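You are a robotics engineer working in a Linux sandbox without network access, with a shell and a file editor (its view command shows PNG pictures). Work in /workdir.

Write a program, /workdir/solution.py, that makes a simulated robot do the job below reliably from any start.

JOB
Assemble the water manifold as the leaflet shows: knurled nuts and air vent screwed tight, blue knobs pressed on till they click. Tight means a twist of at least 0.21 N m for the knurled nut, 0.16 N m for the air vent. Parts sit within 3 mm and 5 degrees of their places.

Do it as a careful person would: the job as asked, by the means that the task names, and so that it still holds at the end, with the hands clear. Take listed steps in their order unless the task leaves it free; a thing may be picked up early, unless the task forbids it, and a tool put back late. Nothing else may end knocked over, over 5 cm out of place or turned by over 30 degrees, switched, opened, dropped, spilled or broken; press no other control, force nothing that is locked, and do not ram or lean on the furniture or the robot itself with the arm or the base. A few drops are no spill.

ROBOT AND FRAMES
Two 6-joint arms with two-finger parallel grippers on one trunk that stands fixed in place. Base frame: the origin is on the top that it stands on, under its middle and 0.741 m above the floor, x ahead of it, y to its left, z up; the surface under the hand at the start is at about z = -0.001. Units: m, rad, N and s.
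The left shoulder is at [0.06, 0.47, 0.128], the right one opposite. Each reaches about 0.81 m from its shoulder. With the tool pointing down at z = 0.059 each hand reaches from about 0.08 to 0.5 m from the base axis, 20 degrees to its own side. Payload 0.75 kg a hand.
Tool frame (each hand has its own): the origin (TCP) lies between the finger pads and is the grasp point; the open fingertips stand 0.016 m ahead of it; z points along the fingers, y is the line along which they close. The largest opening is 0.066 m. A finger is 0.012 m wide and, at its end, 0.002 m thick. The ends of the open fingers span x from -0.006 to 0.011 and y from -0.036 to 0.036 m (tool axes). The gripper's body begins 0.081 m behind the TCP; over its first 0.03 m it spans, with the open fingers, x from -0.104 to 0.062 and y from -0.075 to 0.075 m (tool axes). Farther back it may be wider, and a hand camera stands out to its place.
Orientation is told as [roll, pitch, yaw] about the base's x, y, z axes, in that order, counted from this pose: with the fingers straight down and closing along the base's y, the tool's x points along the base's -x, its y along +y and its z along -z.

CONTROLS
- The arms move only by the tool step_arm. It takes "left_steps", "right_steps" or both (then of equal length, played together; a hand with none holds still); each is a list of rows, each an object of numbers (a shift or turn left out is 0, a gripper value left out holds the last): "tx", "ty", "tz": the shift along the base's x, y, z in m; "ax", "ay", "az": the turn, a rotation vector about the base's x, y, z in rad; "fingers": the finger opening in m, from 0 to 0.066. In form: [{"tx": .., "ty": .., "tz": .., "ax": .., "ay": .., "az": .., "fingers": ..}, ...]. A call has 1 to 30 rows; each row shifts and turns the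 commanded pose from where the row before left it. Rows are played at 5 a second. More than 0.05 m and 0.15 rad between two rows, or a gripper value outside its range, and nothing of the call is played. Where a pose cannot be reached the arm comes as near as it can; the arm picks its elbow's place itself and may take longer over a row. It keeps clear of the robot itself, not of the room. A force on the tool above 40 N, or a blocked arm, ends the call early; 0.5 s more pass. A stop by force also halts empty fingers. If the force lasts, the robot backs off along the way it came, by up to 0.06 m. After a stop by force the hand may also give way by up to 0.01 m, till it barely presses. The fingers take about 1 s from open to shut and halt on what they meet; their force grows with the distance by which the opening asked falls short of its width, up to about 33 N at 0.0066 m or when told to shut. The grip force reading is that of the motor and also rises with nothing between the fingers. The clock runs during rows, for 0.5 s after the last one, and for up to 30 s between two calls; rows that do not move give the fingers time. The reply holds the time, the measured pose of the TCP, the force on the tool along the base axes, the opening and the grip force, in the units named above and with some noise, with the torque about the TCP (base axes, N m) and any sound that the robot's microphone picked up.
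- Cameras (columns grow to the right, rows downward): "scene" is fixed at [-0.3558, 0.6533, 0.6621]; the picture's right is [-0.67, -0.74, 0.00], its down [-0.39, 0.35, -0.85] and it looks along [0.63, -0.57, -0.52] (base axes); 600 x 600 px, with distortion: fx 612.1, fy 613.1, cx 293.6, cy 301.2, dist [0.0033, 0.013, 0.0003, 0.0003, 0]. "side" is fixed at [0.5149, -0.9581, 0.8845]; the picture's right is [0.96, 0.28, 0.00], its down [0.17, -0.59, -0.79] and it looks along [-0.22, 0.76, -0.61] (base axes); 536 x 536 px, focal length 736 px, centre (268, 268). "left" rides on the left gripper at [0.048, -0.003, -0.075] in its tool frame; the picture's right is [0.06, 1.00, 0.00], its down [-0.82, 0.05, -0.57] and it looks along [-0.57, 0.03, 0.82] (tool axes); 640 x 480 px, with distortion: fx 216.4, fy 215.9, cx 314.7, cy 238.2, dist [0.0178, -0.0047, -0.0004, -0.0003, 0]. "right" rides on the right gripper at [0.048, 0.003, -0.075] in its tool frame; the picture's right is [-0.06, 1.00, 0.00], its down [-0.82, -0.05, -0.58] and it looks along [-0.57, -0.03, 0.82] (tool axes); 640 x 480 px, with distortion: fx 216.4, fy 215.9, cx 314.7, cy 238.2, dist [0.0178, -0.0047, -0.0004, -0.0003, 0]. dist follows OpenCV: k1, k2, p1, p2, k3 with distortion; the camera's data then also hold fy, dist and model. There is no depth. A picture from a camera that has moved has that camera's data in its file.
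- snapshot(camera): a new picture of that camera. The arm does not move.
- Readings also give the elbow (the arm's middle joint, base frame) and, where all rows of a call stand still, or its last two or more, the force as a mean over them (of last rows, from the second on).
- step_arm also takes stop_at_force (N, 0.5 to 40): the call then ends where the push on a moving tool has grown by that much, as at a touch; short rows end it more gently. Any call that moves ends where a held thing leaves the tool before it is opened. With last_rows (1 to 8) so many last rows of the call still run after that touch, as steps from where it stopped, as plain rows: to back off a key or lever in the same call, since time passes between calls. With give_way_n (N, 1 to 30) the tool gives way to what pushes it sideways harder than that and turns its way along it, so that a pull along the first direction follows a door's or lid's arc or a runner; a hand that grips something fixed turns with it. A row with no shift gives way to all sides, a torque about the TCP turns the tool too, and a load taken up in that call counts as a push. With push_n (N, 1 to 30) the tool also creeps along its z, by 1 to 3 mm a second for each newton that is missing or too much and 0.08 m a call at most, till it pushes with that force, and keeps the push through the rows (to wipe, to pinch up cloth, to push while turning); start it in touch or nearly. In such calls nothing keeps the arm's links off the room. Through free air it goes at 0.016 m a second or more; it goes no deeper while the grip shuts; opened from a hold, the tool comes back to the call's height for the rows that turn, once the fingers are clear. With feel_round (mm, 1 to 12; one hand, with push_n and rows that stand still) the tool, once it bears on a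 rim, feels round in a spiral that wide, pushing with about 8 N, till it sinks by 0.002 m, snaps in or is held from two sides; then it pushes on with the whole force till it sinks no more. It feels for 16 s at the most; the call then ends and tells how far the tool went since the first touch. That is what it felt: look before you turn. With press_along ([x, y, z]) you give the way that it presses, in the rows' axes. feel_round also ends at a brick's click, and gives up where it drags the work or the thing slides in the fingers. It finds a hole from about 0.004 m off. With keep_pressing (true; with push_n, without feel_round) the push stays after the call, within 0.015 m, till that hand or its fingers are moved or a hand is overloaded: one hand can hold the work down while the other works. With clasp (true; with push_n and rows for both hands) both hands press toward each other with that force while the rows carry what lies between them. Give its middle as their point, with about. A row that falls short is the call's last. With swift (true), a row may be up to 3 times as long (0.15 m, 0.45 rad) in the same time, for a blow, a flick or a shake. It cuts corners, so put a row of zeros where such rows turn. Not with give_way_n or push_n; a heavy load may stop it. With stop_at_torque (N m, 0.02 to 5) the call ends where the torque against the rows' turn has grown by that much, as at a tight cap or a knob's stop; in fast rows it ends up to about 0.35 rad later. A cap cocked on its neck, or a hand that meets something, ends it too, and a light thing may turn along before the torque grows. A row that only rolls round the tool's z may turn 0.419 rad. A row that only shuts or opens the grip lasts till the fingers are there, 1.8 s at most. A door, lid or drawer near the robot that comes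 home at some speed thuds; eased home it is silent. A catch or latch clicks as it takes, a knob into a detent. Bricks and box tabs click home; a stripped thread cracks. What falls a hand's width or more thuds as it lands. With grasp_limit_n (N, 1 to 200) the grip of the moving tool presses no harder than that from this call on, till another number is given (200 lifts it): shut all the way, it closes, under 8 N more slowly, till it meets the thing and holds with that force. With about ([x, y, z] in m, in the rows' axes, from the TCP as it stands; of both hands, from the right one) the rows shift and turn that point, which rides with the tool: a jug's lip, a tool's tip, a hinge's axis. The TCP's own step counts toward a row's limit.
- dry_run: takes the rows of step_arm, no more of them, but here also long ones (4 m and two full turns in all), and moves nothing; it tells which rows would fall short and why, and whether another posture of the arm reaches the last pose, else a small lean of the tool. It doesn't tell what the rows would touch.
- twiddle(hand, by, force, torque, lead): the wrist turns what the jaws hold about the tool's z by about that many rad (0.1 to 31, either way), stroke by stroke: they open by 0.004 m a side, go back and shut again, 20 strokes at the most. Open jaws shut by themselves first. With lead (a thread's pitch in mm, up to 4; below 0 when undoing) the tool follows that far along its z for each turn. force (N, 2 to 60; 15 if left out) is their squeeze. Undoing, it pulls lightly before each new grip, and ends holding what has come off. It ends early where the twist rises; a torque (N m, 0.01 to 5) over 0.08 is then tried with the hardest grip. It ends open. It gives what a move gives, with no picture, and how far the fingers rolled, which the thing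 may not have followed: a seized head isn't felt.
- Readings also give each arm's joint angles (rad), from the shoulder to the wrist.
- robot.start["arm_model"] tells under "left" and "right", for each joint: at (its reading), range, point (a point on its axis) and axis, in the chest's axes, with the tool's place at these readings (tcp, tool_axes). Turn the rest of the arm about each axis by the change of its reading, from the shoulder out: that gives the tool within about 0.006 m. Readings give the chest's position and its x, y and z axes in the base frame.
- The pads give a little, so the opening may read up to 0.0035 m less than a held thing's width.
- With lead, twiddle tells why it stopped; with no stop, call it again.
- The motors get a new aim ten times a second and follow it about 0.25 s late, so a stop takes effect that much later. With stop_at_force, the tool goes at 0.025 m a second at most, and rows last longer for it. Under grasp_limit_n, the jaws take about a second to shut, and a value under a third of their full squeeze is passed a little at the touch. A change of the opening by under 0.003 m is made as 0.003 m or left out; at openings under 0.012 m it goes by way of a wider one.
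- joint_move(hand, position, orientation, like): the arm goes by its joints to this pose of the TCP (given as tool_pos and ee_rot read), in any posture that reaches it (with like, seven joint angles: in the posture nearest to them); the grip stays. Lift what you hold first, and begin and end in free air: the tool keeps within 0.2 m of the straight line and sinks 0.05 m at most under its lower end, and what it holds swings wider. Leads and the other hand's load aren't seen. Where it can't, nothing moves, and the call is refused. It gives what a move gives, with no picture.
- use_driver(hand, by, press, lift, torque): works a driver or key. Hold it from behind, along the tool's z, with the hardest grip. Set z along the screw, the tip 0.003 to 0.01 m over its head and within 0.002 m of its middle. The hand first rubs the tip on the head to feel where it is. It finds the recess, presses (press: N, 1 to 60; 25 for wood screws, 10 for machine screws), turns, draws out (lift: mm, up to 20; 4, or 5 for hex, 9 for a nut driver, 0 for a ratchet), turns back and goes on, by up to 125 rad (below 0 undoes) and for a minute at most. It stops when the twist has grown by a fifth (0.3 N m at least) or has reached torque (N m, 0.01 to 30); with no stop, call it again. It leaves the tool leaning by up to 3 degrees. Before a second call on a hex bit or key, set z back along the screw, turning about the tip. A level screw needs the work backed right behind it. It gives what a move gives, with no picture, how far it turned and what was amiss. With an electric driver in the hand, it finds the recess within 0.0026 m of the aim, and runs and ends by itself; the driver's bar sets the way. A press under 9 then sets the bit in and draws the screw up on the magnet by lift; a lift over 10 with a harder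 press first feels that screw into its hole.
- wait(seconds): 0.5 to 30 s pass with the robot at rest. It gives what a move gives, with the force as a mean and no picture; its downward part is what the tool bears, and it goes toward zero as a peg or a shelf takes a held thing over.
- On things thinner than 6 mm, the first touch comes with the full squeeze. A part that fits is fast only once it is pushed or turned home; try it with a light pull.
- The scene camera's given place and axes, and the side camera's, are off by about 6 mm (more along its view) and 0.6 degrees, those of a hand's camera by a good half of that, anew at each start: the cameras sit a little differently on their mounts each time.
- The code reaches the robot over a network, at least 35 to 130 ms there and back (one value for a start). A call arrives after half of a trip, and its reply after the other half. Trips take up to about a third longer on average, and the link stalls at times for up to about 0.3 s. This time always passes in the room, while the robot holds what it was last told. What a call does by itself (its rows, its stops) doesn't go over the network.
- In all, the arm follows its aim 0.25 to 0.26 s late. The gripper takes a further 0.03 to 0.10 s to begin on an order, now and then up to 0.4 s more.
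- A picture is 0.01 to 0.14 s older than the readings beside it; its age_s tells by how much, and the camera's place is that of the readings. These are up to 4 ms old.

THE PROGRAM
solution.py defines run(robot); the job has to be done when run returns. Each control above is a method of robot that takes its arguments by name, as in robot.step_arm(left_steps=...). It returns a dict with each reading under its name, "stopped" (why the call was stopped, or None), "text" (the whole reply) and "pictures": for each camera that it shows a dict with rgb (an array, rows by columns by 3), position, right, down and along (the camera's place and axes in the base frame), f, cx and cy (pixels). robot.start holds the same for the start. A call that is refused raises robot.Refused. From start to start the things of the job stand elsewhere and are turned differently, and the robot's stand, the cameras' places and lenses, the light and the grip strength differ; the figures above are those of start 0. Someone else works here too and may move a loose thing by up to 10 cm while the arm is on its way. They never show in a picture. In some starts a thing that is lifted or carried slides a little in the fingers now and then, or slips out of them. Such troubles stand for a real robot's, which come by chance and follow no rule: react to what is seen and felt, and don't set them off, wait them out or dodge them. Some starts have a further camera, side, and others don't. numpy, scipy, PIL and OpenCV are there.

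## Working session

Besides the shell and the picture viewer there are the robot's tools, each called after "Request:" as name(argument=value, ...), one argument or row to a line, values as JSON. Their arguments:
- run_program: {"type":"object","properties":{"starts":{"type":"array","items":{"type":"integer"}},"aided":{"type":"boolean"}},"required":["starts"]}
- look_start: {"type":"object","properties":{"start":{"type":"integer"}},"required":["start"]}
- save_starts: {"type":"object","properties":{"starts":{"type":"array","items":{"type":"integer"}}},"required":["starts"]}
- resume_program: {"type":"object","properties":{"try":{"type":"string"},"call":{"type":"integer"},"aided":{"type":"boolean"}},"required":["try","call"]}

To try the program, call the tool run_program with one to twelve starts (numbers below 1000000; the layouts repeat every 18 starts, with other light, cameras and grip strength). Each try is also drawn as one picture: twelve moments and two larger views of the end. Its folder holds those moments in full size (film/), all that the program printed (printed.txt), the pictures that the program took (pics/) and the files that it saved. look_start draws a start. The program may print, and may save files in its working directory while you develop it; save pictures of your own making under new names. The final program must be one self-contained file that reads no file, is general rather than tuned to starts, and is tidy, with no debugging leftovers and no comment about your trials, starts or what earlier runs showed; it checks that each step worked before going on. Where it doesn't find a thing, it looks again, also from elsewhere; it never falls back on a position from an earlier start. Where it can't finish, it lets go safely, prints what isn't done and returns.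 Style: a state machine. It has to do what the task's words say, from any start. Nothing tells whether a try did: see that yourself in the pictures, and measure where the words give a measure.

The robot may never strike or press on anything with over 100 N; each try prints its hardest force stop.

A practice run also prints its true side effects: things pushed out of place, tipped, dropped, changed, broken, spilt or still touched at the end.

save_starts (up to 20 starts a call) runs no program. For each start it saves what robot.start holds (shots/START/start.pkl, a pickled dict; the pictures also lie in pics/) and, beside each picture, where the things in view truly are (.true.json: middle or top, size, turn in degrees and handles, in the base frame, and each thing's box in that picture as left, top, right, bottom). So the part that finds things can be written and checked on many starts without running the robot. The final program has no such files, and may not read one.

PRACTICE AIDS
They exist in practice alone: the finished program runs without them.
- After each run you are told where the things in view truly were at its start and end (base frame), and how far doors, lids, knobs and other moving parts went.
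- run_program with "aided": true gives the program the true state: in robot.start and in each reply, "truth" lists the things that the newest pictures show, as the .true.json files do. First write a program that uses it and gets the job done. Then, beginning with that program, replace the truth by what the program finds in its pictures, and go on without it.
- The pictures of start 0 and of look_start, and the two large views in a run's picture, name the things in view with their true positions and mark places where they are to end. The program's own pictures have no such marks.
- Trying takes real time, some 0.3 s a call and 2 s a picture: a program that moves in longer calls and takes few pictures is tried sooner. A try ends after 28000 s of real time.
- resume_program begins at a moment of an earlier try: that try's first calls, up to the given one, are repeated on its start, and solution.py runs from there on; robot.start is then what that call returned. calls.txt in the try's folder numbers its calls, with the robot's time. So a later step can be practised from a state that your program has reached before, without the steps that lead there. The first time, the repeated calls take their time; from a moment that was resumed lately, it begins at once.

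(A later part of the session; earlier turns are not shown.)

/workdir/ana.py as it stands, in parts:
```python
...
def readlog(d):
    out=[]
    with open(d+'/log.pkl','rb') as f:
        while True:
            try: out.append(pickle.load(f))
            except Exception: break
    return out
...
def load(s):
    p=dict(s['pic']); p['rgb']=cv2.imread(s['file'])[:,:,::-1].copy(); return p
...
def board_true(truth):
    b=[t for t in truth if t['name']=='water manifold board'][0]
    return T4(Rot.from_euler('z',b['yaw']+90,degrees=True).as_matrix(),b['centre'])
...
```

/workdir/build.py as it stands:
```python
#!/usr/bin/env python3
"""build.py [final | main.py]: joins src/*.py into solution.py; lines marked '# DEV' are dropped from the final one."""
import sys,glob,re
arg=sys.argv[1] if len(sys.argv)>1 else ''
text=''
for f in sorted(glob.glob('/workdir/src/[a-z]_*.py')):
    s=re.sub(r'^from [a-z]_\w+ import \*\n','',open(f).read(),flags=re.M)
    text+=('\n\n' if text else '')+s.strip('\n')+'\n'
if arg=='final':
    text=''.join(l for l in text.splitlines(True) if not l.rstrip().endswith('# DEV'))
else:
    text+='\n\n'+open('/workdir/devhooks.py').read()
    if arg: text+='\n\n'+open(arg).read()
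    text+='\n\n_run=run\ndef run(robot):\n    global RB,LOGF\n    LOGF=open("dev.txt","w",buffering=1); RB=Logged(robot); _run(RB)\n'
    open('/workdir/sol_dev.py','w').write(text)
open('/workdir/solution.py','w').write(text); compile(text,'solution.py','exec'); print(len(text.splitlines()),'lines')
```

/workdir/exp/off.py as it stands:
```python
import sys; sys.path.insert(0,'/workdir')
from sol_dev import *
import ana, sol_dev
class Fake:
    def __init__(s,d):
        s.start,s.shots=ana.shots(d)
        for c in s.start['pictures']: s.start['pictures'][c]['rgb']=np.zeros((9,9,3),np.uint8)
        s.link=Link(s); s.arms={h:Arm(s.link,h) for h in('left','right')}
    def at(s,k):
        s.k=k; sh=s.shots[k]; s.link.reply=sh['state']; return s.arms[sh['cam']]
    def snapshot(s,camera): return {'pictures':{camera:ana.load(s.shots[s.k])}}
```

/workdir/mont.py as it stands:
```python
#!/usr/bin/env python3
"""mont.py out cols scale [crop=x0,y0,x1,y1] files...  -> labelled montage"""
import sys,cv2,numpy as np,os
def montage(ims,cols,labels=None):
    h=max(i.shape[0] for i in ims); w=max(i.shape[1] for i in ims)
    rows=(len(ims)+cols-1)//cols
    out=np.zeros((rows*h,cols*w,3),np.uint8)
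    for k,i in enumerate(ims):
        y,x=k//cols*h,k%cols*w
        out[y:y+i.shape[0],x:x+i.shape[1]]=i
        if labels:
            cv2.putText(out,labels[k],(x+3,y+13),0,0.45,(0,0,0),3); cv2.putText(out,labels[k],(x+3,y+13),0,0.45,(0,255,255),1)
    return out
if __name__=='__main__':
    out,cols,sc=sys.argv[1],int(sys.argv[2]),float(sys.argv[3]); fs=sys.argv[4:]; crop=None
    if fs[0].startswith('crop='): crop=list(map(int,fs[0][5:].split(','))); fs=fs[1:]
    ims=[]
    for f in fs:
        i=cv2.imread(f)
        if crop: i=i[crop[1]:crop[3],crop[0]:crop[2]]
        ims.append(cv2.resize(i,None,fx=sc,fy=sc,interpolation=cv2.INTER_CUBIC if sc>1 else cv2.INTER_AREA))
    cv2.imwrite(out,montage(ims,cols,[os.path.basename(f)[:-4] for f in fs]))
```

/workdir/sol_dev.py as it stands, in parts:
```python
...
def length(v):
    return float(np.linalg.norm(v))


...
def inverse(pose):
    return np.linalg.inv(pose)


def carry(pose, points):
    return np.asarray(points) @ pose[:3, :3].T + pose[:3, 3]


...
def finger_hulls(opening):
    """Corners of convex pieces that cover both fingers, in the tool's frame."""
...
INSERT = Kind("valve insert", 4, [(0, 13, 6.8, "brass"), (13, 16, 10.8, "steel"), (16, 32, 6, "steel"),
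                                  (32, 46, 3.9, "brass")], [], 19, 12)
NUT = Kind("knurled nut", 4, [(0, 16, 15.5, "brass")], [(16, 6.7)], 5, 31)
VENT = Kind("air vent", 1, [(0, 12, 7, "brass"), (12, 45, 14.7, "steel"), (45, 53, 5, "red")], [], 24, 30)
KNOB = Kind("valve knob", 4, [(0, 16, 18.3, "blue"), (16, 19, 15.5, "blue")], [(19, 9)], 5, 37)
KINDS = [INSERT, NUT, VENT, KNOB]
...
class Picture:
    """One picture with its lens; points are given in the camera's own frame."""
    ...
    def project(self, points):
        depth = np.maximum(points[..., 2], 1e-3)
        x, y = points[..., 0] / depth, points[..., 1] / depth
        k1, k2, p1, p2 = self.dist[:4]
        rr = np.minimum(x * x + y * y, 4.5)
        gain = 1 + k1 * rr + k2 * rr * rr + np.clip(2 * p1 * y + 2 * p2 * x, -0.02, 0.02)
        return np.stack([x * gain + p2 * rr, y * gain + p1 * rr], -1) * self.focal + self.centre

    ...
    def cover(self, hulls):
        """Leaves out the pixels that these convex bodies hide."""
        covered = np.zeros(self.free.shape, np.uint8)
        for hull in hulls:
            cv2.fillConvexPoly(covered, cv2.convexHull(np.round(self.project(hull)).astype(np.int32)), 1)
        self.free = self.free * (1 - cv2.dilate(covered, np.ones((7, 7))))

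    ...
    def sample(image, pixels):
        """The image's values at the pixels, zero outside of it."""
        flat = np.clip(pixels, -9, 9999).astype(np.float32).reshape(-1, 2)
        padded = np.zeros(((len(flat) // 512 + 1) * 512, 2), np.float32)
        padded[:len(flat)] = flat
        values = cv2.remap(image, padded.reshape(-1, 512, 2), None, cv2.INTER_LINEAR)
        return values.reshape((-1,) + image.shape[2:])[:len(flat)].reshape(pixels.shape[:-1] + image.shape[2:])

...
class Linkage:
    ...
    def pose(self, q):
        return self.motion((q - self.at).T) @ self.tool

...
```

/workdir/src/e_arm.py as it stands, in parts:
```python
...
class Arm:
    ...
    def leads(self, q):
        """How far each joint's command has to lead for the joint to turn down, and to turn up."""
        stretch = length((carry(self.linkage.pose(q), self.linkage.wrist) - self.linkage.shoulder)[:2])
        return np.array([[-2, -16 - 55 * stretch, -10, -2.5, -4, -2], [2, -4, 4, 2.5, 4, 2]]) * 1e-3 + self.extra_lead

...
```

Request:
run_program(
  starts=[20,21,23,24,28,29,30,31,32,18],
  aided=true,
)

```text
start 20: the program ran to its end; ended at 96 s after 60 calls; force stops 0; side effects: none; picture: runs/016_start20/film.png
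truly, at the start (base frame, m): valve insert middle [0.079, 0.154, 0.019], turned 12.0 degrees; valve insert middle [0.163, 0.217, 0.027], turned -41.0 degrees; valve insert middle [0.075, -0.058, 0.006], turned 96.0 degrees; valve insert middle [0.345, 0.059, 0.027], turned 168.0 degrees; knurled nut middle [0.258, 0.271, 0.013], turned -79.0 degrees; valve knob middle [0.202, -0.215, 0.014], turned 128.0 degrees; knurled nut middle [0.398, 0.176, 0.011], turned 24.0 degrees; valve knob middle [0.356, -0.214, 0.014], turned -177.0 degrees; knurled nut middle [0.335, 0.268, 0.013], turned 92.0 degrees; valve knob middle [0.419, 0.09, 0.012], turned -44.0 degrees; knurled nut middle [0.339, -0.01, 0.013], turned 151.0 degrees; valve knob middle [0.273, 0.117, 0.014], turned -122.0 degrees; air vent middle [0.403, -0.199, 0.031], turned -79.0 degrees; manifold bar middle [0.203, 0.009, 0.037], turned -79.0 degrees; water manifold board middle [0.271, 0.024, 0.005], turned -79.0 degrees; teal t-shirt middle [0.587, -0.09, 0.028], its own corners (two of the hem, then the upper outer ends) [[0.664, -0.07, -0.002], [0.594, -0.093, -0.002], [0.519, -0.003, -0.002], [0.656, -0.155, -0.002]], the middle of its top edge [0.5, -0.084, 0.002], 20% lying open
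truly, at the end (base frame, m): valve insert middle [0.079, 0.154, 0.019], turned 12.0 degrees; valve insert middle [0.163, 0.217, 0.027], turned -41.0 degrees; valve insert middle [0.075, -0.058, 0.006], turned 96.0 degrees; valve insert middle [0.345, 0.059, 0.027], turned 168.0 degrees; knurled nut middle [0.258, 0.271, 0.013], turned -79.0 degrees; valve knob middle [0.202, -0.215, 0.014], turned 128.0 degrees; knurled nut middle [0.398, 0.176, 0.011], turned 24.0 degrees; valve knob middle [0.356, -0.214, 0.014], turned -177.0 degrees; knurled nut middle [0.335, 0.268, 0.013], turned 92.0 degrees; valve knob middle [0.419, 0.09, 0.012], turned -44.0 degrees; knurled nut middle [0.339, -0.01, 0.013], turned 151.0 degrees; valve knob middle [0.273, 0.117, 0.014], turned -122.0 degrees; air vent middle [0.403, -0.199, 0.031], turned -79.0 degrees; water manifold leaflet middle [0.55, 0.276, 0.129], turned -79.0 degrees; folded teal t-shirt middle [0.607, -0.376, 0.032], turned 102.0 degrees; folded teal t-shirt middle [0.604, -0.371, 0.011], turned 100.0 degrees

start 21: the program ran to its end; ended at 102 s after 70 calls; force stops 0; side effects: none; picture: runs/016_start21/film.png
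truly, at the start (base frame, m): valve insert middle [0.123, 0.147, 0.022], turned 141.0 degrees; valve insert middle [0.178, 0.172, 0.022], turned -102.0 degrees; valve insert middle [0.078, 0.248, 0.001], turned -104.0 degrees; valve insert middle [0.365, 0.103, 0.022], turned -92.0 degrees; knurled nut middle [0.32, 0.191, 0.008], turned -102.0 degrees; valve knob middle [0.21, -0.301, 0.009], turned -64.0 degrees; knurled nut middle [0.254, -0.111, 0.008], turned 128.0 degrees; valve knob middle [0.031, -0.261, 0.008], turned 76.0 degrees; knurled nut middle [0.439, 0.18, 0.006], turned -125.0 degrees; valve knob middle [0.255, -0.042, 0.009], turned -9.0 degrees; knurled nut middle [0.359, 0.007, 0.008], turned -160.0 degrees; valve knob middle [0.353, -0.102, 0.009], turned 117.0 degrees; air vent middle [0.31, -0.293, 0.015], turned 169.0 degrees; manifold bar middle [0.167, -0.028, 0.032], turned -102.0 degrees; water manifold board middle [0.235, -0.041, 0.0], turned -102.0 degrees; teal t-shirt middle [0.48, -0.271, 0.023], its own corners (two of the hem, then the upper outer ends) [[0.559, -0.283, -0.007], [0.487, -0.276, -0.007], [0.453, -0.164, -0.007], [0.518, -0.357, -0.007]], the middle of its top edge [0.403, -0.231, -0.003], 20% lying open
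truly, at the end (base frame, m): valve insert middle [0.123, 0.147, 0.022], turned 141.0 degrees; valve insert middle [0.178, 0.172, 0.022], turned -102.0 degrees; valve insert middle [0.078, 0.248, 0.001], turned -104.0 degrees; valve insert middle [0.365, 0.103, 0.022], turned -92.0 degrees; knurled nut middle [0.32, 0.191, 0.008], turned -102.0 degrees; valve knob middle [0.21, -0.301, 0.009], turned -64.0 degrees; knurled nut middle [0.254, -0.111, 0.008], turned 128.0 degrees; valve knob middle [0.031, -0.261, 0.008], turned 76.0 degrees; knurled nut middle [0.439, 0.18, 0.006], turned -125.0 degrees; valve knob middle [0.255, -0.042, 0.009], turned -9.0 degrees; knurled nut middle [0.359, 0.007, 0.008], turned -160.0 degrees; valve knob middle [0.353, -0.102, 0.009], turned 117.0 degrees; air vent middle [0.31, -0.293, 0.015], turned 169.0 degrees; folded teal t-shirt middle [0.386, -0.541, 0.027], turned 79.0 degrees; folded teal t-shirt middle [0.386, -0.535, 0.006], turned 77.0 degrees; linen tray middle [0.387, -0.538, -0.002], turned 78.0 degrees

start 23: the program ran to its end; ended at 106 s after 71 calls; force stops 0; side effects: none; picture: runs/016_start23/film.png
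truly, at the start (base frame, m): valve insert middle [0.181, 0.317, 0.015], turned 38.0 degrees; valve insert middle [0.209, 0.257, 0.023], turned 122.0 degrees; valve insert middle [0.303, 0.319, 0.023], turned -90.0 degrees; valve insert middle [0.371, 0.126, 0.023], turned -132.0 degrees; knurled nut middle [0.392, 0.301, 0.008], turned 17.0 degrees; valve knob middle [0.259, -0.142, 0.009], turned 71.0 degrees; knurled nut middle [0.466, 0.184, 0.008], turned 36.0 degrees; valve knob middle [0.34, -0.181, 0.009], turned -90.0 degrees; knurled nut middle [0.506, 0.069, 0.004], turned -9.0 degrees; valve knob middle [0.361, 0.024, 0.009], turned -75.0 degrees; knurled nut middle [0.476, -0.087, 0.008], turned 52.0 degrees; valve knob middle [0.44, 0.085, 0.009], turned 93.0 degrees; air vent middle [0.425, -0.182, 0.026], turned -90.0 degrees; manifold bar middle [0.271, 0.063, 0.032], turned -90.0 degrees; water manifold board middle [0.341, 0.064, 0.0], turned -90.0 degrees; teal t-shirt middle [0.627, -0.112, 0.024], its own corners (two of the hem, then the upper outer ends) [[0.707, -0.108, -0.007], [0.634, -0.116, -0.007], [0.579, -0.013, -0.007], [0.682, -0.189, -0.007]], the middle of its top edge [0.544, -0.089, -0.003], 20% lying open
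truly, at the end (base frame, m): valve insert middle [0.181, 0.317, 0.015], turned 38.0 degrees; valve insert middle [0.209, 0.257, 0.023], turned 122.0 degrees; valve insert middle [0.303, 0.319, 0.023], turned -90.0 degrees; valve insert middle [0.371, 0.126, 0.023], turned -132.0 degrees; knurled nut middle [0.392, 0.301, 0.008], turned 17.0 degrees; valve knob middle [0.259, -0.142, 0.009], turned 71.0 degrees; knurled nut middle [0.466, 0.184, 0.008], turned 36.0 degrees; valve knob middle [0.34, -0.181, 0.009], turned -90.0 degrees; knurled nut middle [0.506, 0.069, 0.004], turned -9.0 degrees; valve knob middle [0.361, 0.024, 0.009], turned -75.0 degrees; knurled nut middle [0.476, -0.087, 0.008], turned 52.0 degrees; valve knob middle [0.44, 0.085, 0.009], turned 93.0 degrees; air vent middle [0.425, -0.182, 0.026], turned -90.0 degrees; folded teal t-shirt middle [0.589, -0.396, 0.027], turned 90.0 degrees; manifold bar middle [0.271, 0.063, 0.032], turned -90.0 degrees; folded teal t-shirt middle [0.588, -0.39, 0.006], turned 89.0 degrees

start 24: the program ran to its end; ended at 105 s after 68 calls; force stops 0; side effects: none; picture: runs/016_start24/film.png
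truly, at the start (base frame, m): valve insert middle [0.236, 0.239, 0.021], turned -33.0 degrees; valve insert middle [0.098, 0.225, -0.001], turned -88.0 degrees; valve insert middle [0.239, 0.162, 0.021], turned -10.0 degrees; valve insert middle [0.446, 0.077, 0.021], turned 62.0 degrees; knurled nut middle [0.319, 0.223, 0.006], turned 60.0 degrees; valve knob middle [0.215, -0.241, 0.008], turned -120.0 degrees; knurled nut middle [0.35, 0.094, 0.006], turned 167.0 degrees; valve knob middle [0.363, -0.267, 0.008], turned 148.0 degrees; knurled nut middle [0.46, 0.224, 0.003], turned -70.0 degrees; valve knob middle [0.345, -0.12, 0.008], turned -112.0 degrees; knurled nut middle [0.392, 0.188, 0.006], turned -98.0 degrees; valve knob middle [0.378, 0.042, 0.008], turned -178.0 degrees; air vent middle [0.071, -0.157, 0.005], turned 2.0 degrees; manifold bar middle [0.239, -0.024, 0.03], turned -88.0 degrees; water manifold board middle [0.309, -0.021, -0.002], turned -88.0 degrees; water manifold leaflet middle [0.62, 0.223, 0.123], turned -88.0 degrees
truly, at the end (base frame, m): valve insert middle [0.236, 0.239, 0.021], turned -33.0 degrees; valve insert middle [0.098, 0.225, -0.001], turned -88.0 degrees; valve insert middle [0.239, 0.162, 0.021], turned -10.0 degrees; valve insert middle [0.446, 0.077, 0.021], turned 62.0 degrees; knurled nut middle [0.319, 0.223, 0.006], turned 60.0 degrees; valve knob middle [0.215, -0.241, 0.008], turned -120.0 degrees; knurled nut middle [0.35, 0.094, 0.006], turned 167.0 degrees; valve knob middle [0.363, -0.267, 0.008], turned 148.0 degrees; knurled nut middle [0.46, 0.224, 0.003], turned -70.0 degrees; valve knob middle [0.345, -0.12, 0.008], turned -112.0 degrees; knurled nut middle [0.392, 0.188, 0.006], turned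 -98.0 degrees; valve knob middle [0.378, 0.042, 0.008], turned -178.0 degrees; air vent middle [0.071, -0.157, 0.005], turned 2.0 degrees; folded teal t-shirt middle [0.576, -0.469, 0.025], turned 93.0 degrees; folded teal t-shirt middle [0.574, -0.464, 0.004], turned 91.0 degrees; linen tray middle [0.575, -0.466, -0.004], turned 92.0 degrees

start 28: the program ran to its end; ended at 105 s after 72 calls; force stops 0; side effects: none; picture: runs/016_start28/film.png
truly, at the start (base frame, m): valve insert middle [0.081, 0.2, 0.006], turned -38.0 degrees; valve insert middle [0.148, 0.262, 0.028], turned 96.0 degrees; valve insert middle [0.24, 0.329, 0.028], turned -87.0 degrees; valve insert middle [0.313, 0.094, 0.028], turned -109.0 degrees; knurled nut middle [0.303, 0.31, 0.013], turned -123.0 degrees; valve knob middle [0.141, -0.052, 0.012], turned -173.0 degrees; knurled nut middle [0.447, -0.05, 0.013], turned -89.0 degrees; valve knob middle [0.231, -0.124, 0.015], turned -43.0 degrees; knurled nut middle [0.385, 0.326, 0.013], turned -87.0 degrees; valve knob middle [0.445, -0.107, 0.015], turned -17.0 degrees; knurled nut middle [0.301, 0.216, 0.013], turned -140.0 degrees; valve knob middle [0.339, -0.008, 0.015], turned 36.0 degrees; air vent middle [0.163, -0.182, 0.02], turned -124.0 degrees; manifold bar middle [0.222, 0.072, 0.037], turned -87.0 degrees; water manifold board middle [0.292, 0.076, 0.005], turned -87.0 degrees; teal t-shirt middle [0.588, -0.084, 0.029], its own corners (two of the hem, then the upper outer ends) [[0.666, -0.075, -0.001], [0.595, -0.087, -0.002], [0.534, 0.012, -0.002], [0.646, -0.158, -0.002]], the middle of its top edge [0.503, -0.065, 0.002], 20% lying open
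truly, at the end (base frame, m): valve insert middle [0.081, 0.2, 0.006], turned -38.0 degrees; valve insert middle [0.148, 0.262, 0.028], turned 96.0 degrees; valve insert middle [0.24, 0.329, 0.028], turned -87.0 degrees; valve insert middle [0.313, 0.094, 0.028], turned -109.0 degrees; knurled nut middle [0.303, 0.31, 0.013], turned -123.0 degrees; valve knob middle [0.141, -0.052, 0.012], turned -173.0 degrees; knurled nut middle [0.447, -0.05, 0.013], turned -89.0 degrees; valve knob middle [0.231, -0.124, 0.015], turned -43.0 degrees; knurled nut middle [0.385, 0.326, 0.013], turned -87.0 degrees; valve knob middle [0.445, -0.107, 0.015], turned -17.0 degrees; knurled nut middle [0.301, 0.216, 0.013], turned -140.0 degrees; valve knob middle [0.339, -0.008, 0.015], turned 36.0 degrees; air vent middle [0.163, -0.182, 0.02], turned -124.0 degrees; water manifold leaflet middle [0.57, 0.334, 0.13], turned -80.0 degrees; folded teal t-shirt middle [0.565, -0.369, 0.032], turned 94.0 degrees; folded teal t-shirt middle [0.563, -0.363, 0.011], turned 92.0 degrees

start 29: the program ran to its end; ended at 102 s after 70 calls; force stops 0; side effects: none; picture: runs/016_start29/film.png
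truly, at the start (base frame, m): valve insert middle [0.141, 0.209, 0.024], turned -132.0 degrees; valve insert middle [0.014, 0.178, 0.003], turned -40.0 degrees; valve insert middle [0.07, 0.048, 0.016], turned 91.0 degrees; valve insert middle [0.379, 0.084, 0.024], turned 123.0 degrees; knurled nut middle [0.266, 0.207, 0.01], turned 12.0 degrees; valve knob middle [0.12, -0.286, 0.011], turned -44.0 degrees; knurled nut middle [0.39, -0.095, 0.008], turned -106.0 degrees; valve knob middle [0.239, -0.264, 0.011], turned -26.0 degrees; knurled nut middle [0.385, 0.22, 0.007], turned 20.0 degrees; valve knob middle [0.282, -0.199, 0.011], turned 136.0 degrees; knurled nut middle [0.324, -0.048, 0.01], turned -14.0 degrees; valve knob middle [0.259, -0.013, 0.011], turned -115.0 degrees; air vent middle [0.431, -0.237, 0.009], turned -166.0 degrees; water manifold leaflet middle [0.523, 0.229, 0.126], turned -89.0 degrees; water manifold board middle [0.234, -0.03, 0.002], turned -89.0 degrees; manifold bar middle [0.164, -0.033, 0.034], turned -89.0 degrees
truly, at the end (base frame, m): valve insert middle [0.141, 0.209, 0.024], turned -132.0 degrees; valve insert middle [0.014, 0.178, 0.003], turned -40.0 degrees; valve insert middle [0.07, 0.048, 0.016], turned 91.0 degrees; valve insert middle [0.379, 0.084, 0.024], turned 123.0 degrees; knurled nut middle [0.266, 0.207, 0.01], turned 12.0 degrees; valve knob middle [0.12, -0.286, 0.011], turned -44.0 degrees; knurled nut middle [0.39, -0.095, 0.008], turned -106.0 degrees; valve knob middle [0.239, -0.264, 0.011], turned -26.0 degrees; knurled nut middle [0.385, 0.22, 0.007], turned 20.0 degrees; valve knob middle [0.282, -0.199, 0.011], turned 136.0 degrees; knurled nut middle [0.324, -0.048, 0.01], turned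 -14.0 degrees; valve knob middle [0.259, -0.013, 0.011], turned -115.0 degrees; air vent middle [0.431, -0.237, 0.009], turned -166.0 degrees; folded teal t-shirt middle [0.495, -0.482, 0.029], turned 92.0 degrees; folded teal t-shirt middle [0.494, -0.477, 0.008], turned 91.0 degrees; linen tray middle [0.495, -0.479, 0.0], turned 91.0 degrees

start 30: the program ran to its end; ended at 104 s after 66 calls; force stops 0; side effects: none; picture: runs/016_start30/film.png
truly, at the start (base frame, m): valve insert middle [0.044, 0.15, 0.023], turned 153.0 degrees; valve insert middle [-0.034, 0.244, 0.001], turned -83.0 degrees; valve insert middle [0.122, 0.306, 0.023], turned -78.0 degrees; valve insert middle [0.24, 0.084, 0.023], turned -166.0 degrees; knurled nut middle [0.215, 0.304, 0.008], turned 54.0 degrees; valve knob middle [0.194, -0.136, 0.01], turned -95.0 degrees; knurled nut middle [0.28, 0.174, 0.008], turned 14.0 degrees; valve knob middle [0.086, -0.127, 0.006], turned 37.0 degrees; knurled nut middle [0.265, 0.326, 0.008], turned -78.0 degrees; valve knob middle [0.275, -0.056, 0.01], turned 158.0 degrees; knurled nut middle [0.253, 0.026, 0.008], turned 88.0 degrees; valve knob middle [0.309, 0.075, 0.01], turned 86.0 degrees; air vent middle [0.347, -0.157, 0.027], turned -78.0 degrees; teal t-shirt middle [0.53, -0.046, 0.024], its own corners (two of the hem, then the upper outer ends) [[0.606, -0.026, -0.006], [0.537, -0.049, -0.007], [0.461, 0.04, -0.007], [0.599, -0.11, -0.007]], the middle of its top edge [0.443, -0.041, -0.003], 20% lying open; water manifold board middle [0.213, 0.065, 0.0], turned -78.0 degrees; manifold bar middle [0.145, 0.05, 0.032], turned -78.0 degrees
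truly, at the end (base frame, m): valve insert middle [0.044, 0.15, 0.023], turned 153.0 degrees; valve insert middle [-0.034, 0.244, 0.001], turned -83.0 degrees; valve insert middle [0.122, 0.306, 0.023], turned -78.0 degrees; valve insert middle [0.24, 0.084, 0.023], turned -166.0 degrees; knurled nut middle [0.215, 0.304, 0.008], turned 54.0 degrees; valve knob middle [0.194, -0.136, 0.01], turned -95.0 degrees; knurled nut middle [0.28, 0.174, 0.008], turned 14.0 degrees; valve knob middle [0.086, -0.127, 0.006], turned 37.0 degrees; knurled nut middle [0.265, 0.326, 0.008], turned -78.0 degrees; valve knob middle [0.275, -0.056, 0.01], turned 158.0 degrees; knurled nut middle [0.253, 0.026, 0.008], turned 88.0 degrees; valve knob middle [0.309, 0.075, 0.01], turned 86.0 degrees; air vent middle [0.347, -0.157, 0.027], turned -78.0 degrees; water manifold leaflet middle [0.467, 0.305, 0.125], turned -78.0 degrees; folded teal t-shirt middle [0.552, -0.332, 0.027], turned 103.0 degrees; folded teal t-shirt middle [0.55, -0.327, 0.006], turned 101.0 degrees

start 31: the program ran to its end; ended at 108 s after 70 calls; force stops 0; side effects: none; picture: runs/016_start31/film.png
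truly, at the start (base frame, m): valve insert middle [0.112, 0.233, 0.003], turned 136.0 degrees; valve insert middle [0.245, 0.181, 0.024], turned -37.0 degrees; valve insert middle [0.223, 0.224, 0.024], turned 83.0 degrees; valve insert middle [0.357, 0.005, 0.024], turned 52.0 degrees; knurled nut middle [0.34, 0.227, 0.01], turned -163.0 degrees; valve knob middle [0.173, -0.201, 0.011], turned 136.0 degrees; knurled nut middle [0.366, -0.084, 0.01], turned -143.0 degrees; valve knob middle [0.319, -0.25, 0.011], turned -90.0 degrees; knurled nut middle [0.42, 0.241, 0.01], turned -90.0 degrees; valve knob middle [0.344, 0.12, 0.011], turned 47.0 degrees; knurled nut middle [0.419, 0.039, 0.01], turned 128.0 degrees; valve knob middle [0.424, -0.111, 0.011], turned -176.0 degrees; air vent middle [0.435, -0.255, 0.017], turned -53.0 degrees; manifold bar middle [0.247, -0.007, 0.034], turned -90.0 degrees; water manifold board middle [0.317, -0.005, 0.002], turned -90.0 degrees; water manifold leaflet middle [0.588, 0.196, 0.126], turned -89.0 degrees
truly, at the end (base frame, m): valve insert middle [0.112, 0.233, 0.003], turned 136.0 degrees; valve insert middle [0.245, 0.181, 0.024], turned -37.0 degrees; valve insert middle [0.223, 0.224, 0.024], turned 83.0 degrees; valve insert middle [0.357, 0.005, 0.024], turned 52.0 degrees; knurled nut middle [0.34, 0.227, 0.01], turned -163.0 degrees; valve knob middle [0.173, -0.201, 0.011], turned 136.0 degrees; knurled nut middle [0.366, -0.084, 0.01], turned -143.0 degrees; valve knob middle [0.319, -0.25, 0.011], turned -90.0 degrees; knurled nut middle [0.42, 0.241, 0.01], turned -90.0 degrees; valve knob middle [0.344, 0.12, 0.011], turned 47.0 degrees; knurled nut middle [0.419, 0.039, 0.01], turned 128.0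 degrees; valve knob middle [0.424, -0.111, 0.011], turned -176.0 degrees; air vent middle [0.435, -0.255, 0.017], turned -53.0 degrees; folded teal t-shirt middle [0.57, -0.461, 0.029], turned 91.0 degrees; folded teal t-shirt middle [0.569, -0.456, 0.008], turned 90.0 degrees; linen tray middle [0.57, -0.458, 0.0], turned 90.0 degrees

start 32: the program ran to its end; ended at 109 s after 75 calls; force stops 0; side effects: none; picture: runs/016_start32/film.png
truly, at the start (base frame, m): valve insert middle [0.106, 0.237, 0.028], turned -80.0 degrees; valve insert middle [0.048, 0.175, 0.006], turned -67.0 degrees; valve insert middle [0.203, 0.244, 0.028], turned 162.0 degrees; valve insert middle [0.314, 0.234, 0.028], turned 87.0 degrees; knurled nut middle [0.281, 0.27, 0.013], turned -78.0 degrees; valve knob middle [0.234, -0.208, 0.015], turned -84.0 degrees; knurled nut middle [0.37, -0.055, 0.013], turned 73.0 degrees; valve knob middle [0.347, -0.217, 0.015], turned -78.0 degrees; knurled nut middle [0.37, 0.301, 0.013], turned 87.0 degrees; valve knob middle [0.364, 0.04, 0.015], turned 97.0 degrees; knurled nut middle [0.353, 0.184, 0.013], turned 175.0 degrees; valve knob middle [0.345, 0.111, 0.015], turned -25.0 degrees; air vent middle [0.437, -0.176, 0.02], turned -79.0 degrees; manifold bar middle [0.229, 0.008, 0.037], turned -78.0 degrees; water manifold board middle [0.297, 0.023, 0.005], turned -78.0 degrees; water manifold leaflet middle [0.536, 0.3, 0.13], turned -71.0 degrees
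truly, at the end (base frame, m): valve insert middle [0.106, 0.237, 0.028], turned -80.0 degrees; valve insert middle [0.048, 0.175, 0.006], turned -67.0 degrees; valve insert middle [0.203, 0.244, 0.028], turned 162.0 degrees; valve insert middle [0.314, 0.234, 0.028], turned 87.0 degrees; knurled nut middle [0.281, 0.27, 0.013], turned -78.0 degrees; valve knob middle [0.234, -0.208, 0.015], turned -84.0 degrees; knurled nut middle [0.37, -0.055, 0.013], turned 73.0 degrees; valve knob middle [0.347, -0.217, 0.015], turned -78.0 degrees; knurled nut middle [0.37, 0.301, 0.013], turned 87.0 degrees; valve knob middle [0.364, 0.04, 0.015], turned 97.0 degrees; knurled nut middle [0.353, 0.184, 0.013], turned 175.0 degrees; valve knob middle [0.345, 0.111, 0.015], turned -25.0 degrees; air vent middle [0.437, -0.176, 0.02], turned -79.0 degrees; water manifold leaflet middle [0.536, 0.3, 0.13], turned -71.0 degrees; folded teal t-shirt middle [0.635, -0.375, 0.032], turned 103.0 degrees

start 18: the program ran to its end; ended at 99 s after 63 calls; force stops 0; side effects: none; picture: runs/016_start18/film.png
truly, at the start (base frame, m): valve insert middle [0.127, 0.173, 0.031], turned 109.0 degrees; valve insert middle [0.133, 0.231, 0.031], turned 121.0 degrees; valve insert middle [0.221, 0.234, 0.031], turned 24.0 degrees; valve insert middle [0.36, 0.174, 0.031], turned -142.0 degrees; knurled nut middle [0.322, 0.239, 0.016], turned -83.0 degrees; valve knob middle [0.177, -0.259, 0.017], turned -93.0 degrees; knurled nut middle [0.377, 0.04, 0.016], turned -35.0 degrees; valve knob middle [0.252, -0.263, 0.017], turned -93.0 degrees; knurled nut middle [0.41, 0.2, 0.016], turned 103.0 degrees; valve knob middle [0.294, 0.051, 0.017], turned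 16.0 degrees; knurled nut middle [0.385, -0.047, 0.016], turned 39.0 degrees; valve knob middle [0.322, -0.029, 0.017], turned 38.0 degrees; air vent middle [0.089, -0.209, 0.019], turned -160.0 degrees; manifold bar middle [0.195, -0.016, 0.04], turned -93.0 degrees; water manifold board middle [0.265, -0.019, 0.008], turned -93.0 degrees; water manifold leaflet middle [0.576, 0.218, 0.133], turned -94.0 degrees
truly, at the end (base frame, m): valve insert middle [0.127, 0.173, 0.031], turned 109.0 degrees; valve insert middle [0.133, 0.231, 0.031], turned 121.0 degrees; valve insert middle [0.221, 0.234, 0.031], turned 24.0 degrees; valve insert middle [0.36, 0.174, 0.031], turned -142.0 degrees; knurled nut middle [0.322, 0.239, 0.016], turned -83.0 degrees; valve knob middle [0.177, -0.259, 0.017], turned -93.0 degrees; knurled nut middle [0.377, 0.04, 0.016], turned -35.0 degrees; valve knob middle [0.252, -0.263, 0.017], turned -93.0 degrees; knurled nut middle [0.41, 0.2, 0.016], turned 103.0 degrees; valve knob middle [0.294, 0.051, 0.017], turned 16.0 degrees; knurled nut middle [0.385, -0.047, 0.016], turned 39.0 degrees; valve knob middle [0.322, -0.029, 0.017], turned 38.0 degrees; air vent middle [0.089, -0.209, 0.019], turned -160.0 degrees; folded teal t-shirt middle [0.49, -0.489, 0.035], turned 88.0 degrees; folded teal t-shirt middle [0.489, -0.484, 0.014], turned 86.0 degrees; linen tray middle [0.49, -0.486, 0.006], turned 87.0 degrees
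```

```bash
cd /workdir && grep -h -E "result|False" runs/016_start*/dev.txt | cut -c1-150; grep -h "see.*bar" runs/016_start*/dev.txt | awk '{printf "%s/%s ", $5,$7} END{print ""}'; grep -h "see.*board" runs/016_start*/dev.txt | awk '{printf "%s/%s ", $5,$7} END{print ""}' | cut -c1-400; python3 mont.py v/a.png 4 0.6 $(ls runs/016_start29/pics/*.png | grep -v 000_ | sed -n '3,6p;9,12p')
cat > exp/l1.py <<'E'
from off import *
import glob
R=[]
for d in glob.glob('../runs/01[56]_start*'):
    f=Fake(d)
    for n,name,tag,data in ana.readlog(d):
        if name=='note' and tag=='move':
            side,start,goal,q,aim,way,cnt=data; L=f.arms[side].linkage
            st=length((carry(L.pose(q),L.wrist)-L.shoulder)[:2])
            R.append((d+side,st,(aim-q)*1e3,way,abs(goal-start),(goal-q)*1e3,abs(q-start)))
for j in range(6):
    for w in(-1,1):
        for lo,hi in((0.002,.012),(.012,.05),(.05,.2),(.2,9)):
            S=[r for r in R if r[3][j]==w and lo<r[6][j]<hi]
            if len(S)<6: continue
            A=np.array([[1,r[1]-.4] for r in S]); y=np.array([r[2][j] for r in S]); c=np.linalg.lstsq(A,y,rcond=None)[0]
            print('J%d'%(j+1),w,lo,len(S),'lead %.1f + %.0f*(s-.4) sd %.1f'%(c[0],c[1],(y-A@c).std()),'err %.1f'%np.mean([r[5][j] for r in S]))
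E
cd exp; OMP_NUM_THREADS=1 python3 l1.py
```

```text
14 result left [-3.6 2.1 2.0 | 0.0 -0.0 -0.0] [ 0.1 -0.6 -0.   0.3  0.7  2. ] [-0.2 -0.3 -0.8]
44 result right [3.4 2.1 -1.3 | 0.0 0.0 0.2] [ 0.1 -0.   0.1  0.8 -1.8  1.5] [0.0 0.3 0.6]
14 result left [9.5 -0.0 -0.8 | -0.0 0.0 0.3] [ 0.2  0.7 -0.4 -1.  -1.8  2. ] [0.1 0.2 0.2]
41 result right [-3.9 -3.0 -1.4 | 0.0 0.0 0.3] [ 0.5  0.   0.2 -1.5  1.  -0.2] [0.3 0.5 0.3]
14 result left [0.1 1.1 1.2 | -0.0 0.0 0.2] [-0.1 -0.1 -0.2  0.2  0.6 -0.8] [-0.1 -0.2 0.6]
42 result right [-1.8 -10.5 -1.5 | 0.0 0.0 -0.3] [ 0.8 -0.6  0.9 -4.6  0.7  1.5] [0.6 1.0 0.9]
15 result left [-13.0 -8.5 1.4 | 0.0 -0.0 -1.6] [-0.  -0.5  0.   4.1  0.9  0.6] [0.1 -0.4 0.4]
48 result right [-4.5 10.7 -0.6 | -0.0 -0.1 0.7] [-0.7 -0.3 -0.3  5.5 -1.2 -0.2] [-0.0 -0.1 0.4]
14 result left [1.3 0.2 0.5 | -0.0 0.0 0.3] [-0.4  0.  -0.2  1.4 -0.1 -2.6] [0.1 -0.2 0.1]
46 result right [0.3 4.5 1.0 | -0.0 -0.0 1.1] [ 0.3 -0.3 -0.1  1.9 -2.4  4.2] [0.5 0.5 -0.1]
15 result left [-3.0 3.2 1.2 | 0.0 -0.0 0.2] [ 0.  -0.2 -0.2 -0.9  1.9  0.9] [-0.2 -0.2 -0.0]
46 result right [-0.9 2.9 -2.4 | 0.0 0.0 -0.0] [-0.1  0.5 -0.1  0.7  0.1 -1.1] [0.1 -0.4 0.4]
14 result left [0.4 2.0 -0.8 | -0.0 0.0 0.5] [-0.1 -0.   0.2 -0.3  0.3 -1.9] [0.0 -0.5 -0.3]
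50 result right [1.6 -2.5 -0.8 | -0.0 -0.0 0.0] [-0.4 -0.6  0.7  0.5 -0.6 -3.9] [-0.1 0.3 0.8]
14 result left [-3.1 0.1 -0.2 | 0.0 -0.0 0.0] [-0.3 -0.3  0.2  1.7  0.6 -0.7] [-0.1 -0.3 0.3]
46 result right [3.3 -0.6 -0.3 | 0.0 0.0 -0.1] [-0.3  0.1  0.1  0.7 -0.6 -2.7] [0.0 0.4 0.2]
14 result left [-14.1 -8.4 0.2 | 0.0 -0.0 -0.7] [ 0.1 -0.1 -0.3  2.9  1.5  3.3] [0.0 0.3 0.7]
51 result right [-5.3 6.5 -0.6 | -0.0 -0.0 1.2] [-0.6 -0.  -0.1  3.8 -0.2 -3.3] [0.0 -0.5 0.6]
14 result left [-10.8 3.5 -1.7 | -0.0 0.0 0.0] [ 0.2  0.1  0.5 -1.1  2.8  0. ] [0.2 -0.4 -0.6]
48 result right [-6.6 2.7 -2.4 | 0.0 0.0 0.2] [ 0.6  0.7 -0.2 -0.9  1.1  3.3] [0.3 -0.4 -0.6]
0.70/354 0.73/283 0.70/351 0.91/10 0.60/170 0.65/341 0.66/260 0.70/372 0.98/18 0.58/166 0.82/428 0.78/279 0.80/408 0.93/7 0.69/191 0.84/422 0.82/299 0.83/444 0.97/12 0.68/198 0.68/335 0.66/307 0.64/327 0.84/10 0.48/133 0.61/309 0.58/271 0.75/412 0.97/10 0.60/175 0.79/255 0.70/177 0.74/374 0.88/9 0.68/190 0.79/246 0.75/209 0.78/424 0.98/14 0.67/200 0.56/252 0.56/143 0.60/300 0.83/14 0.48/128 0.80/365 0.67/223 0.79/424 0.94/15 0.69/204 0.70/361 0.62/204 0.68/348 0.81/8 0.55/154 0.80/367 0.73/214 0.82/440 0.88/10 0.70/206 0.71/350 0.71/331 0.73/369 0.80/8 0.58/162 0.76/400 0.76/322 0.75/396 0.94/7 0.59/173 0.82/411 0.81/387 0.77/389 0.79/11 0.60/162 0.68/327 0.63/318 0.69/375 0.99/7 0.47/137 0.77/349 0.69/188 0.75/379 0.83/9 0.64/177 0.76/313 0.75/209 0.79/418 0.97/20 0.59/169 0.76/384 0.70/208 0.76/385 0.82/8 0.68/189 0.74/368 0.69/229 0.78/428 0.95/11 0.66/197 
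0.89/162 0.90/172 0.94/129 0.93/174 0.89/158 0.92/177 0.96/134 0.89/165 0.90/163 0.89/167 0.89/123 0.91/168 0.94/168 0.98/183 0.92/129 0.91/171 0.93/166 0.91/169 0.88/121 0.90/166 0.84/154 0.86/150 0.90/121 0.87/162 0.94/168 0.95/175 0.93/129 0.93/173 0.94/168 0.95/182 0.91/127 0.94/178 0.95/165 0.92/170 0.95/131 0.92/166 0.97/173 0.98/189 0.96/134 0.94/176 0.92/168 0.94/175 0.92/128 0.90/168 0.88
J1 -1 0.002 54 lead -2.1 + -6*(s-.4) sd 1.6 err 0.7
J1 -1 0.012 20 lead 34.4 + -308*(s-.4) sd 1.6 err 0.1
J1 -1 0.05 40 lead -2.5 + -4*(s-.4) sd 2.1 err -0.4
J1 -1 0.2 76 lead -3.6 + -9*(s-.4) sd 4.0 err -0.2
J1 1 0.002 52 lead 2.3 + -4*(s-.4) sd 1.6 err -0.5
J1 1 0.012 28 lead 2.2 + -5*(s-.4) sd 1.9 err 0.3
J1 1 0.05 19 lead 2.5 + 10*(s-.4) sd 2.0 err 0.2
J1 1 0.2 53 lead 2.9 + 4*(s-.4) sd 2.1 err 0.7
J2 -1 0.002 68 lead -36.2 + -78*(s-.4) sd 3.8 err -0.4
J2 -1 0.012 60 lead -36.4 + -83*(s-.4) sd 3.0 err 1.8
J2 -1 0.05 29 lead -34.8 + -82*(s-.4) sd 2.5 err 4.2
J2 -1 0.2 67 lead -34.1 + -79*(s-.4) sd 2.9 err 8.4
J2 1 0.002 80 lead -1.8 + -13*(s-.4) sd 2.9 err -0.2
J2 1 0.012 105 lead -2.5 + -29*(s-.4) sd 2.8 err 0.5
J2 1 0.05 15 lead -3.4 + -22*(s-.4) sd 3.1 err 1.0
J2 1 0.2 83 lead -1.8 + -21*(s-.4) sd 3.9 err 0.2
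J3 -1 0.002 15 lead -14.2 + 9*(s-.4) sd 3.1 err -1.9
J3 -1 0.012 77 lead -13.8 + -6*(s-.4) sd 4.7 err -2.7
J3 -1 0.05 23 lead -10.0 + 27*(s-.4) sd 4.2 err 0.2
J3 -1 0.2 71 lead -16.6 + -2*(s-.4) sd 7.3 err -5.6
J3 1 0.002 50 lead 2.1 + 5*(s-.4) sd 4.3 err 0.5
J3 1 0.012 100 lead 1.6 + -6*(s-.4) sd 4.8 err -0.9
J3 1 0.05 120 lead 0.8 + -7*(s-.4) sd 6.2 err -2.6
J3 1 0.2 82 lead 0.2 + -9*(s-.4) sd 3.2 err -1.8
J4 -1 0.002 110 lead -0.6 + -0*(s-.4) sd 1.9 err 2.1
J4 -1 0.012 6 lead 0.7 + 10*(s-.4) sd 1.2 err 1.9
J4 -1 0.2 40 lead -3.6 + 14*(s-.4) sd 2.9 err -1.5
J4 1 0.002 121 lead 1.3 + 2*(s-.4) sd 2.0 err -1.3
J4 1 0.012 7 lead -0.1 + -6*(s-.4) sd 1.9 err -2.7
J4 1 0.2 40 lead 4.0 + 9*(s-.4) sd 2.2 err 0.9
J5 -1 0.002 61 lead -2.9 + 3*(s-.4) sd 3.4 err 1.2
J5 -1 0.012 83 lead -2.9 + 3*(s-.4) sd 4.5 err 1.8
J5 -1 0.05 217 lead -4.0 + -2*(s-.4) sd 4.3 err 0.1
J5 -1 0.2 22 lead -5.9 + -4*(s-.4) sd 3.5 err -1.7
J5 1 0.002 28 lead 3.1 + 6*(s-.4) sd 3.7 err -1.2
J5 1 0.012 40 lead 4.2 + -11*(s-.4) sd 4.4 err -0.2
J5 1 0.05 89 lead 2.4 + -1*(s-.4) sd 3.8 err -1.3
J5 1 0.2 55 lead 4.0 + 5*(s-.4) sd 6.1 err 0.2
J6 -1 0.002 93 lead -2.3 + 1*(s-.4) sd 3.0 err 1.0
J6 -1 0.012 27 lead 0.4 + -16*(s-.4) sd 2.4 err 2.2
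J6 -1 0.05 27 lead -2.1 + 8*(s-.4) sd 2.5 err 0.5
J6 -1 0.2 85 lead -4.1 + -2*(s-.4) sd 4.7 err -1.6
J6 1 0.002 90 lead 1.7 + -1*(s-.4) sd 2.9 err -1.2
J6 1 0.012 13 lead 0.6 + -41*(s-.4) sd 3.7 err -1.9
J6 1 0.05 33 lead 3.5 + 9*(s-.4) sd 2.8 err 1.4
J6 1 0.2 57 lead 3.4 + 4*(s-.4) sd 3.1 err 1.3
```

View /workdir/v/a.png

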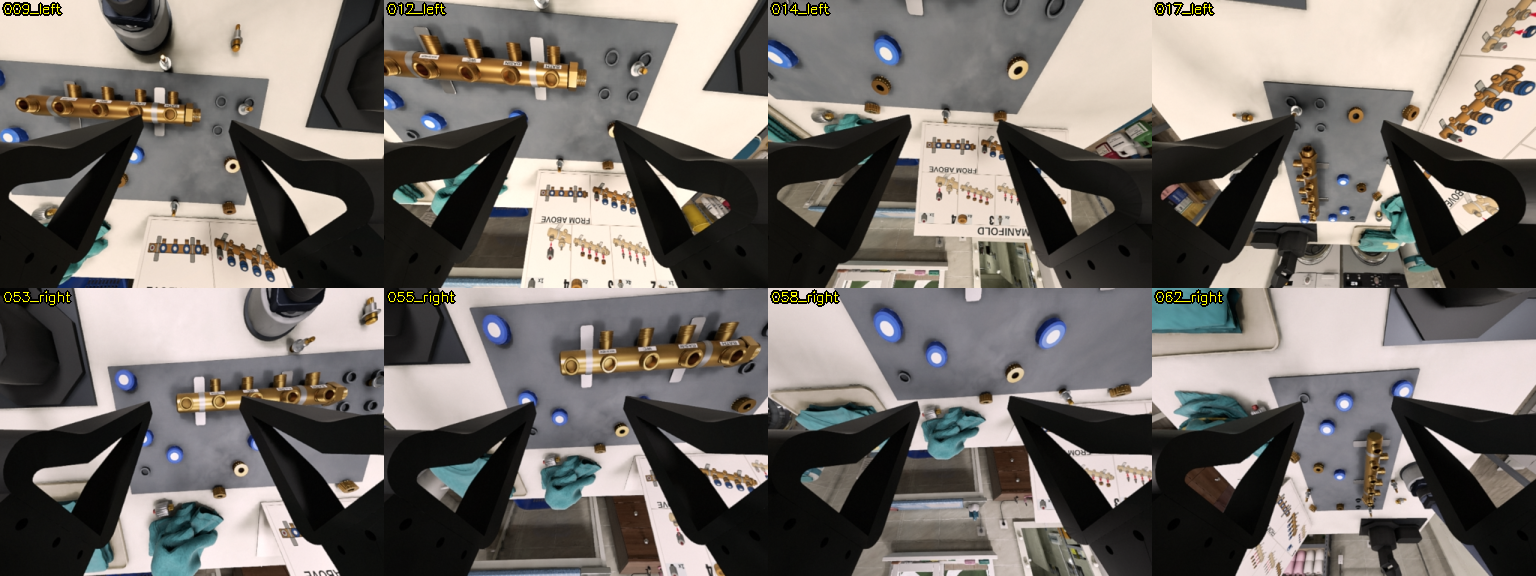

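```bash
cd /workdir && python3 - <<'E'
p='src/e_arm.py'; s=open(p).read()
s=s.replace("return np.array([[-2, -16 - 55 * stretch, -10, -2.5, -4, -2], [2, -4, 4, 2.5, 4, 2]]) * 1e-3 + self.extra_lead",
"""usual = [[-2.3, -4 - 80 * stretch, -13, -1.5, -3, -2], [2.3, 6.5 - 22 * stretch, 1, 1.5, 3, 2]]
        return np.array(usual) * 1e-3 + self.extra_lead""")
open(p,'w').write(s)
E
cat >> exp/off.py <<'E'
def truths(start,T=None):
    B=ana.board_true(start['truth']); out=[]
    for t in (T or start['truth']):
        k=[k for k in KINDS if k.name==t['name']]
        if k: out.append((k[0],carry(inverse(B),t['centre']),t.get('tilt') or 0,t))
    return out
def views(d):
    start,shots=ana.shots(d); notes={n:data for n,name,tag,data in ana.readlog(d) if name=='note' and tag=='cam'}
    for s in shots:
        if s['n'] in notes:
            side,cam,mount=notes[s['n']][:3]; p=Picture(ana.load(s)); p.camera=cam; p.fits=[]; p.n=s['n']; p.bar=None; p.truth=s['truth']
            p.cover([carry(inverse(mount),h) for h in finger_hulls(s['state'][side+'_width'])]); yield start,p
def grid(ims,cols,path):
    ims=list(ims); ims+=[ims[0]*0]*(-len(ims)%cols); cv2.imwrite(path,np.vstack([np.hstack(ims[i:i+cols]) for i in range(0,len(ims),cols)]))
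E
cat > exp/t2.py <<'E'
from off import *
import glob,random
random.seed(1); C={k:[] for k in KINDS}
for d in glob.glob('../runs/016_start*'):
    for start,p in views(d):
        for k,c,tilt,t in truths(start):
            u=p.project(carry(inverse(p.camera),c))
            if p.sample(p.free,u[None])[0]>.99: C[k].append(cv2.resize(cv2.getRectSubPix((p.rgb[:,:,::-1]*255).astype(np.uint8),(64,64),tuple(u)),None,fx=1.75,fy=1.75,interpolation=cv2.INTER_CUBIC))
print(t)
grid(random.sample(C[INSERT],36)+random.sample(C[VENT],24)+random.sample(C[NUT],24)+random.sample(C[KNOB],12),12,'../v/a.png')
E
python3 build.py exp/s1.py; cd exp; OMP_NUM_THREADS=1 python3 t2.py
```

```text
814 lines
{'name': 'air vent', 'centre': [0.071, -0.157, 0.005], 'size': [0.03, 0.03, 0.053], 'yaw': 2.0, 'tilt': 90, 'foot_top_z': [-0.016, 0.026]}
```

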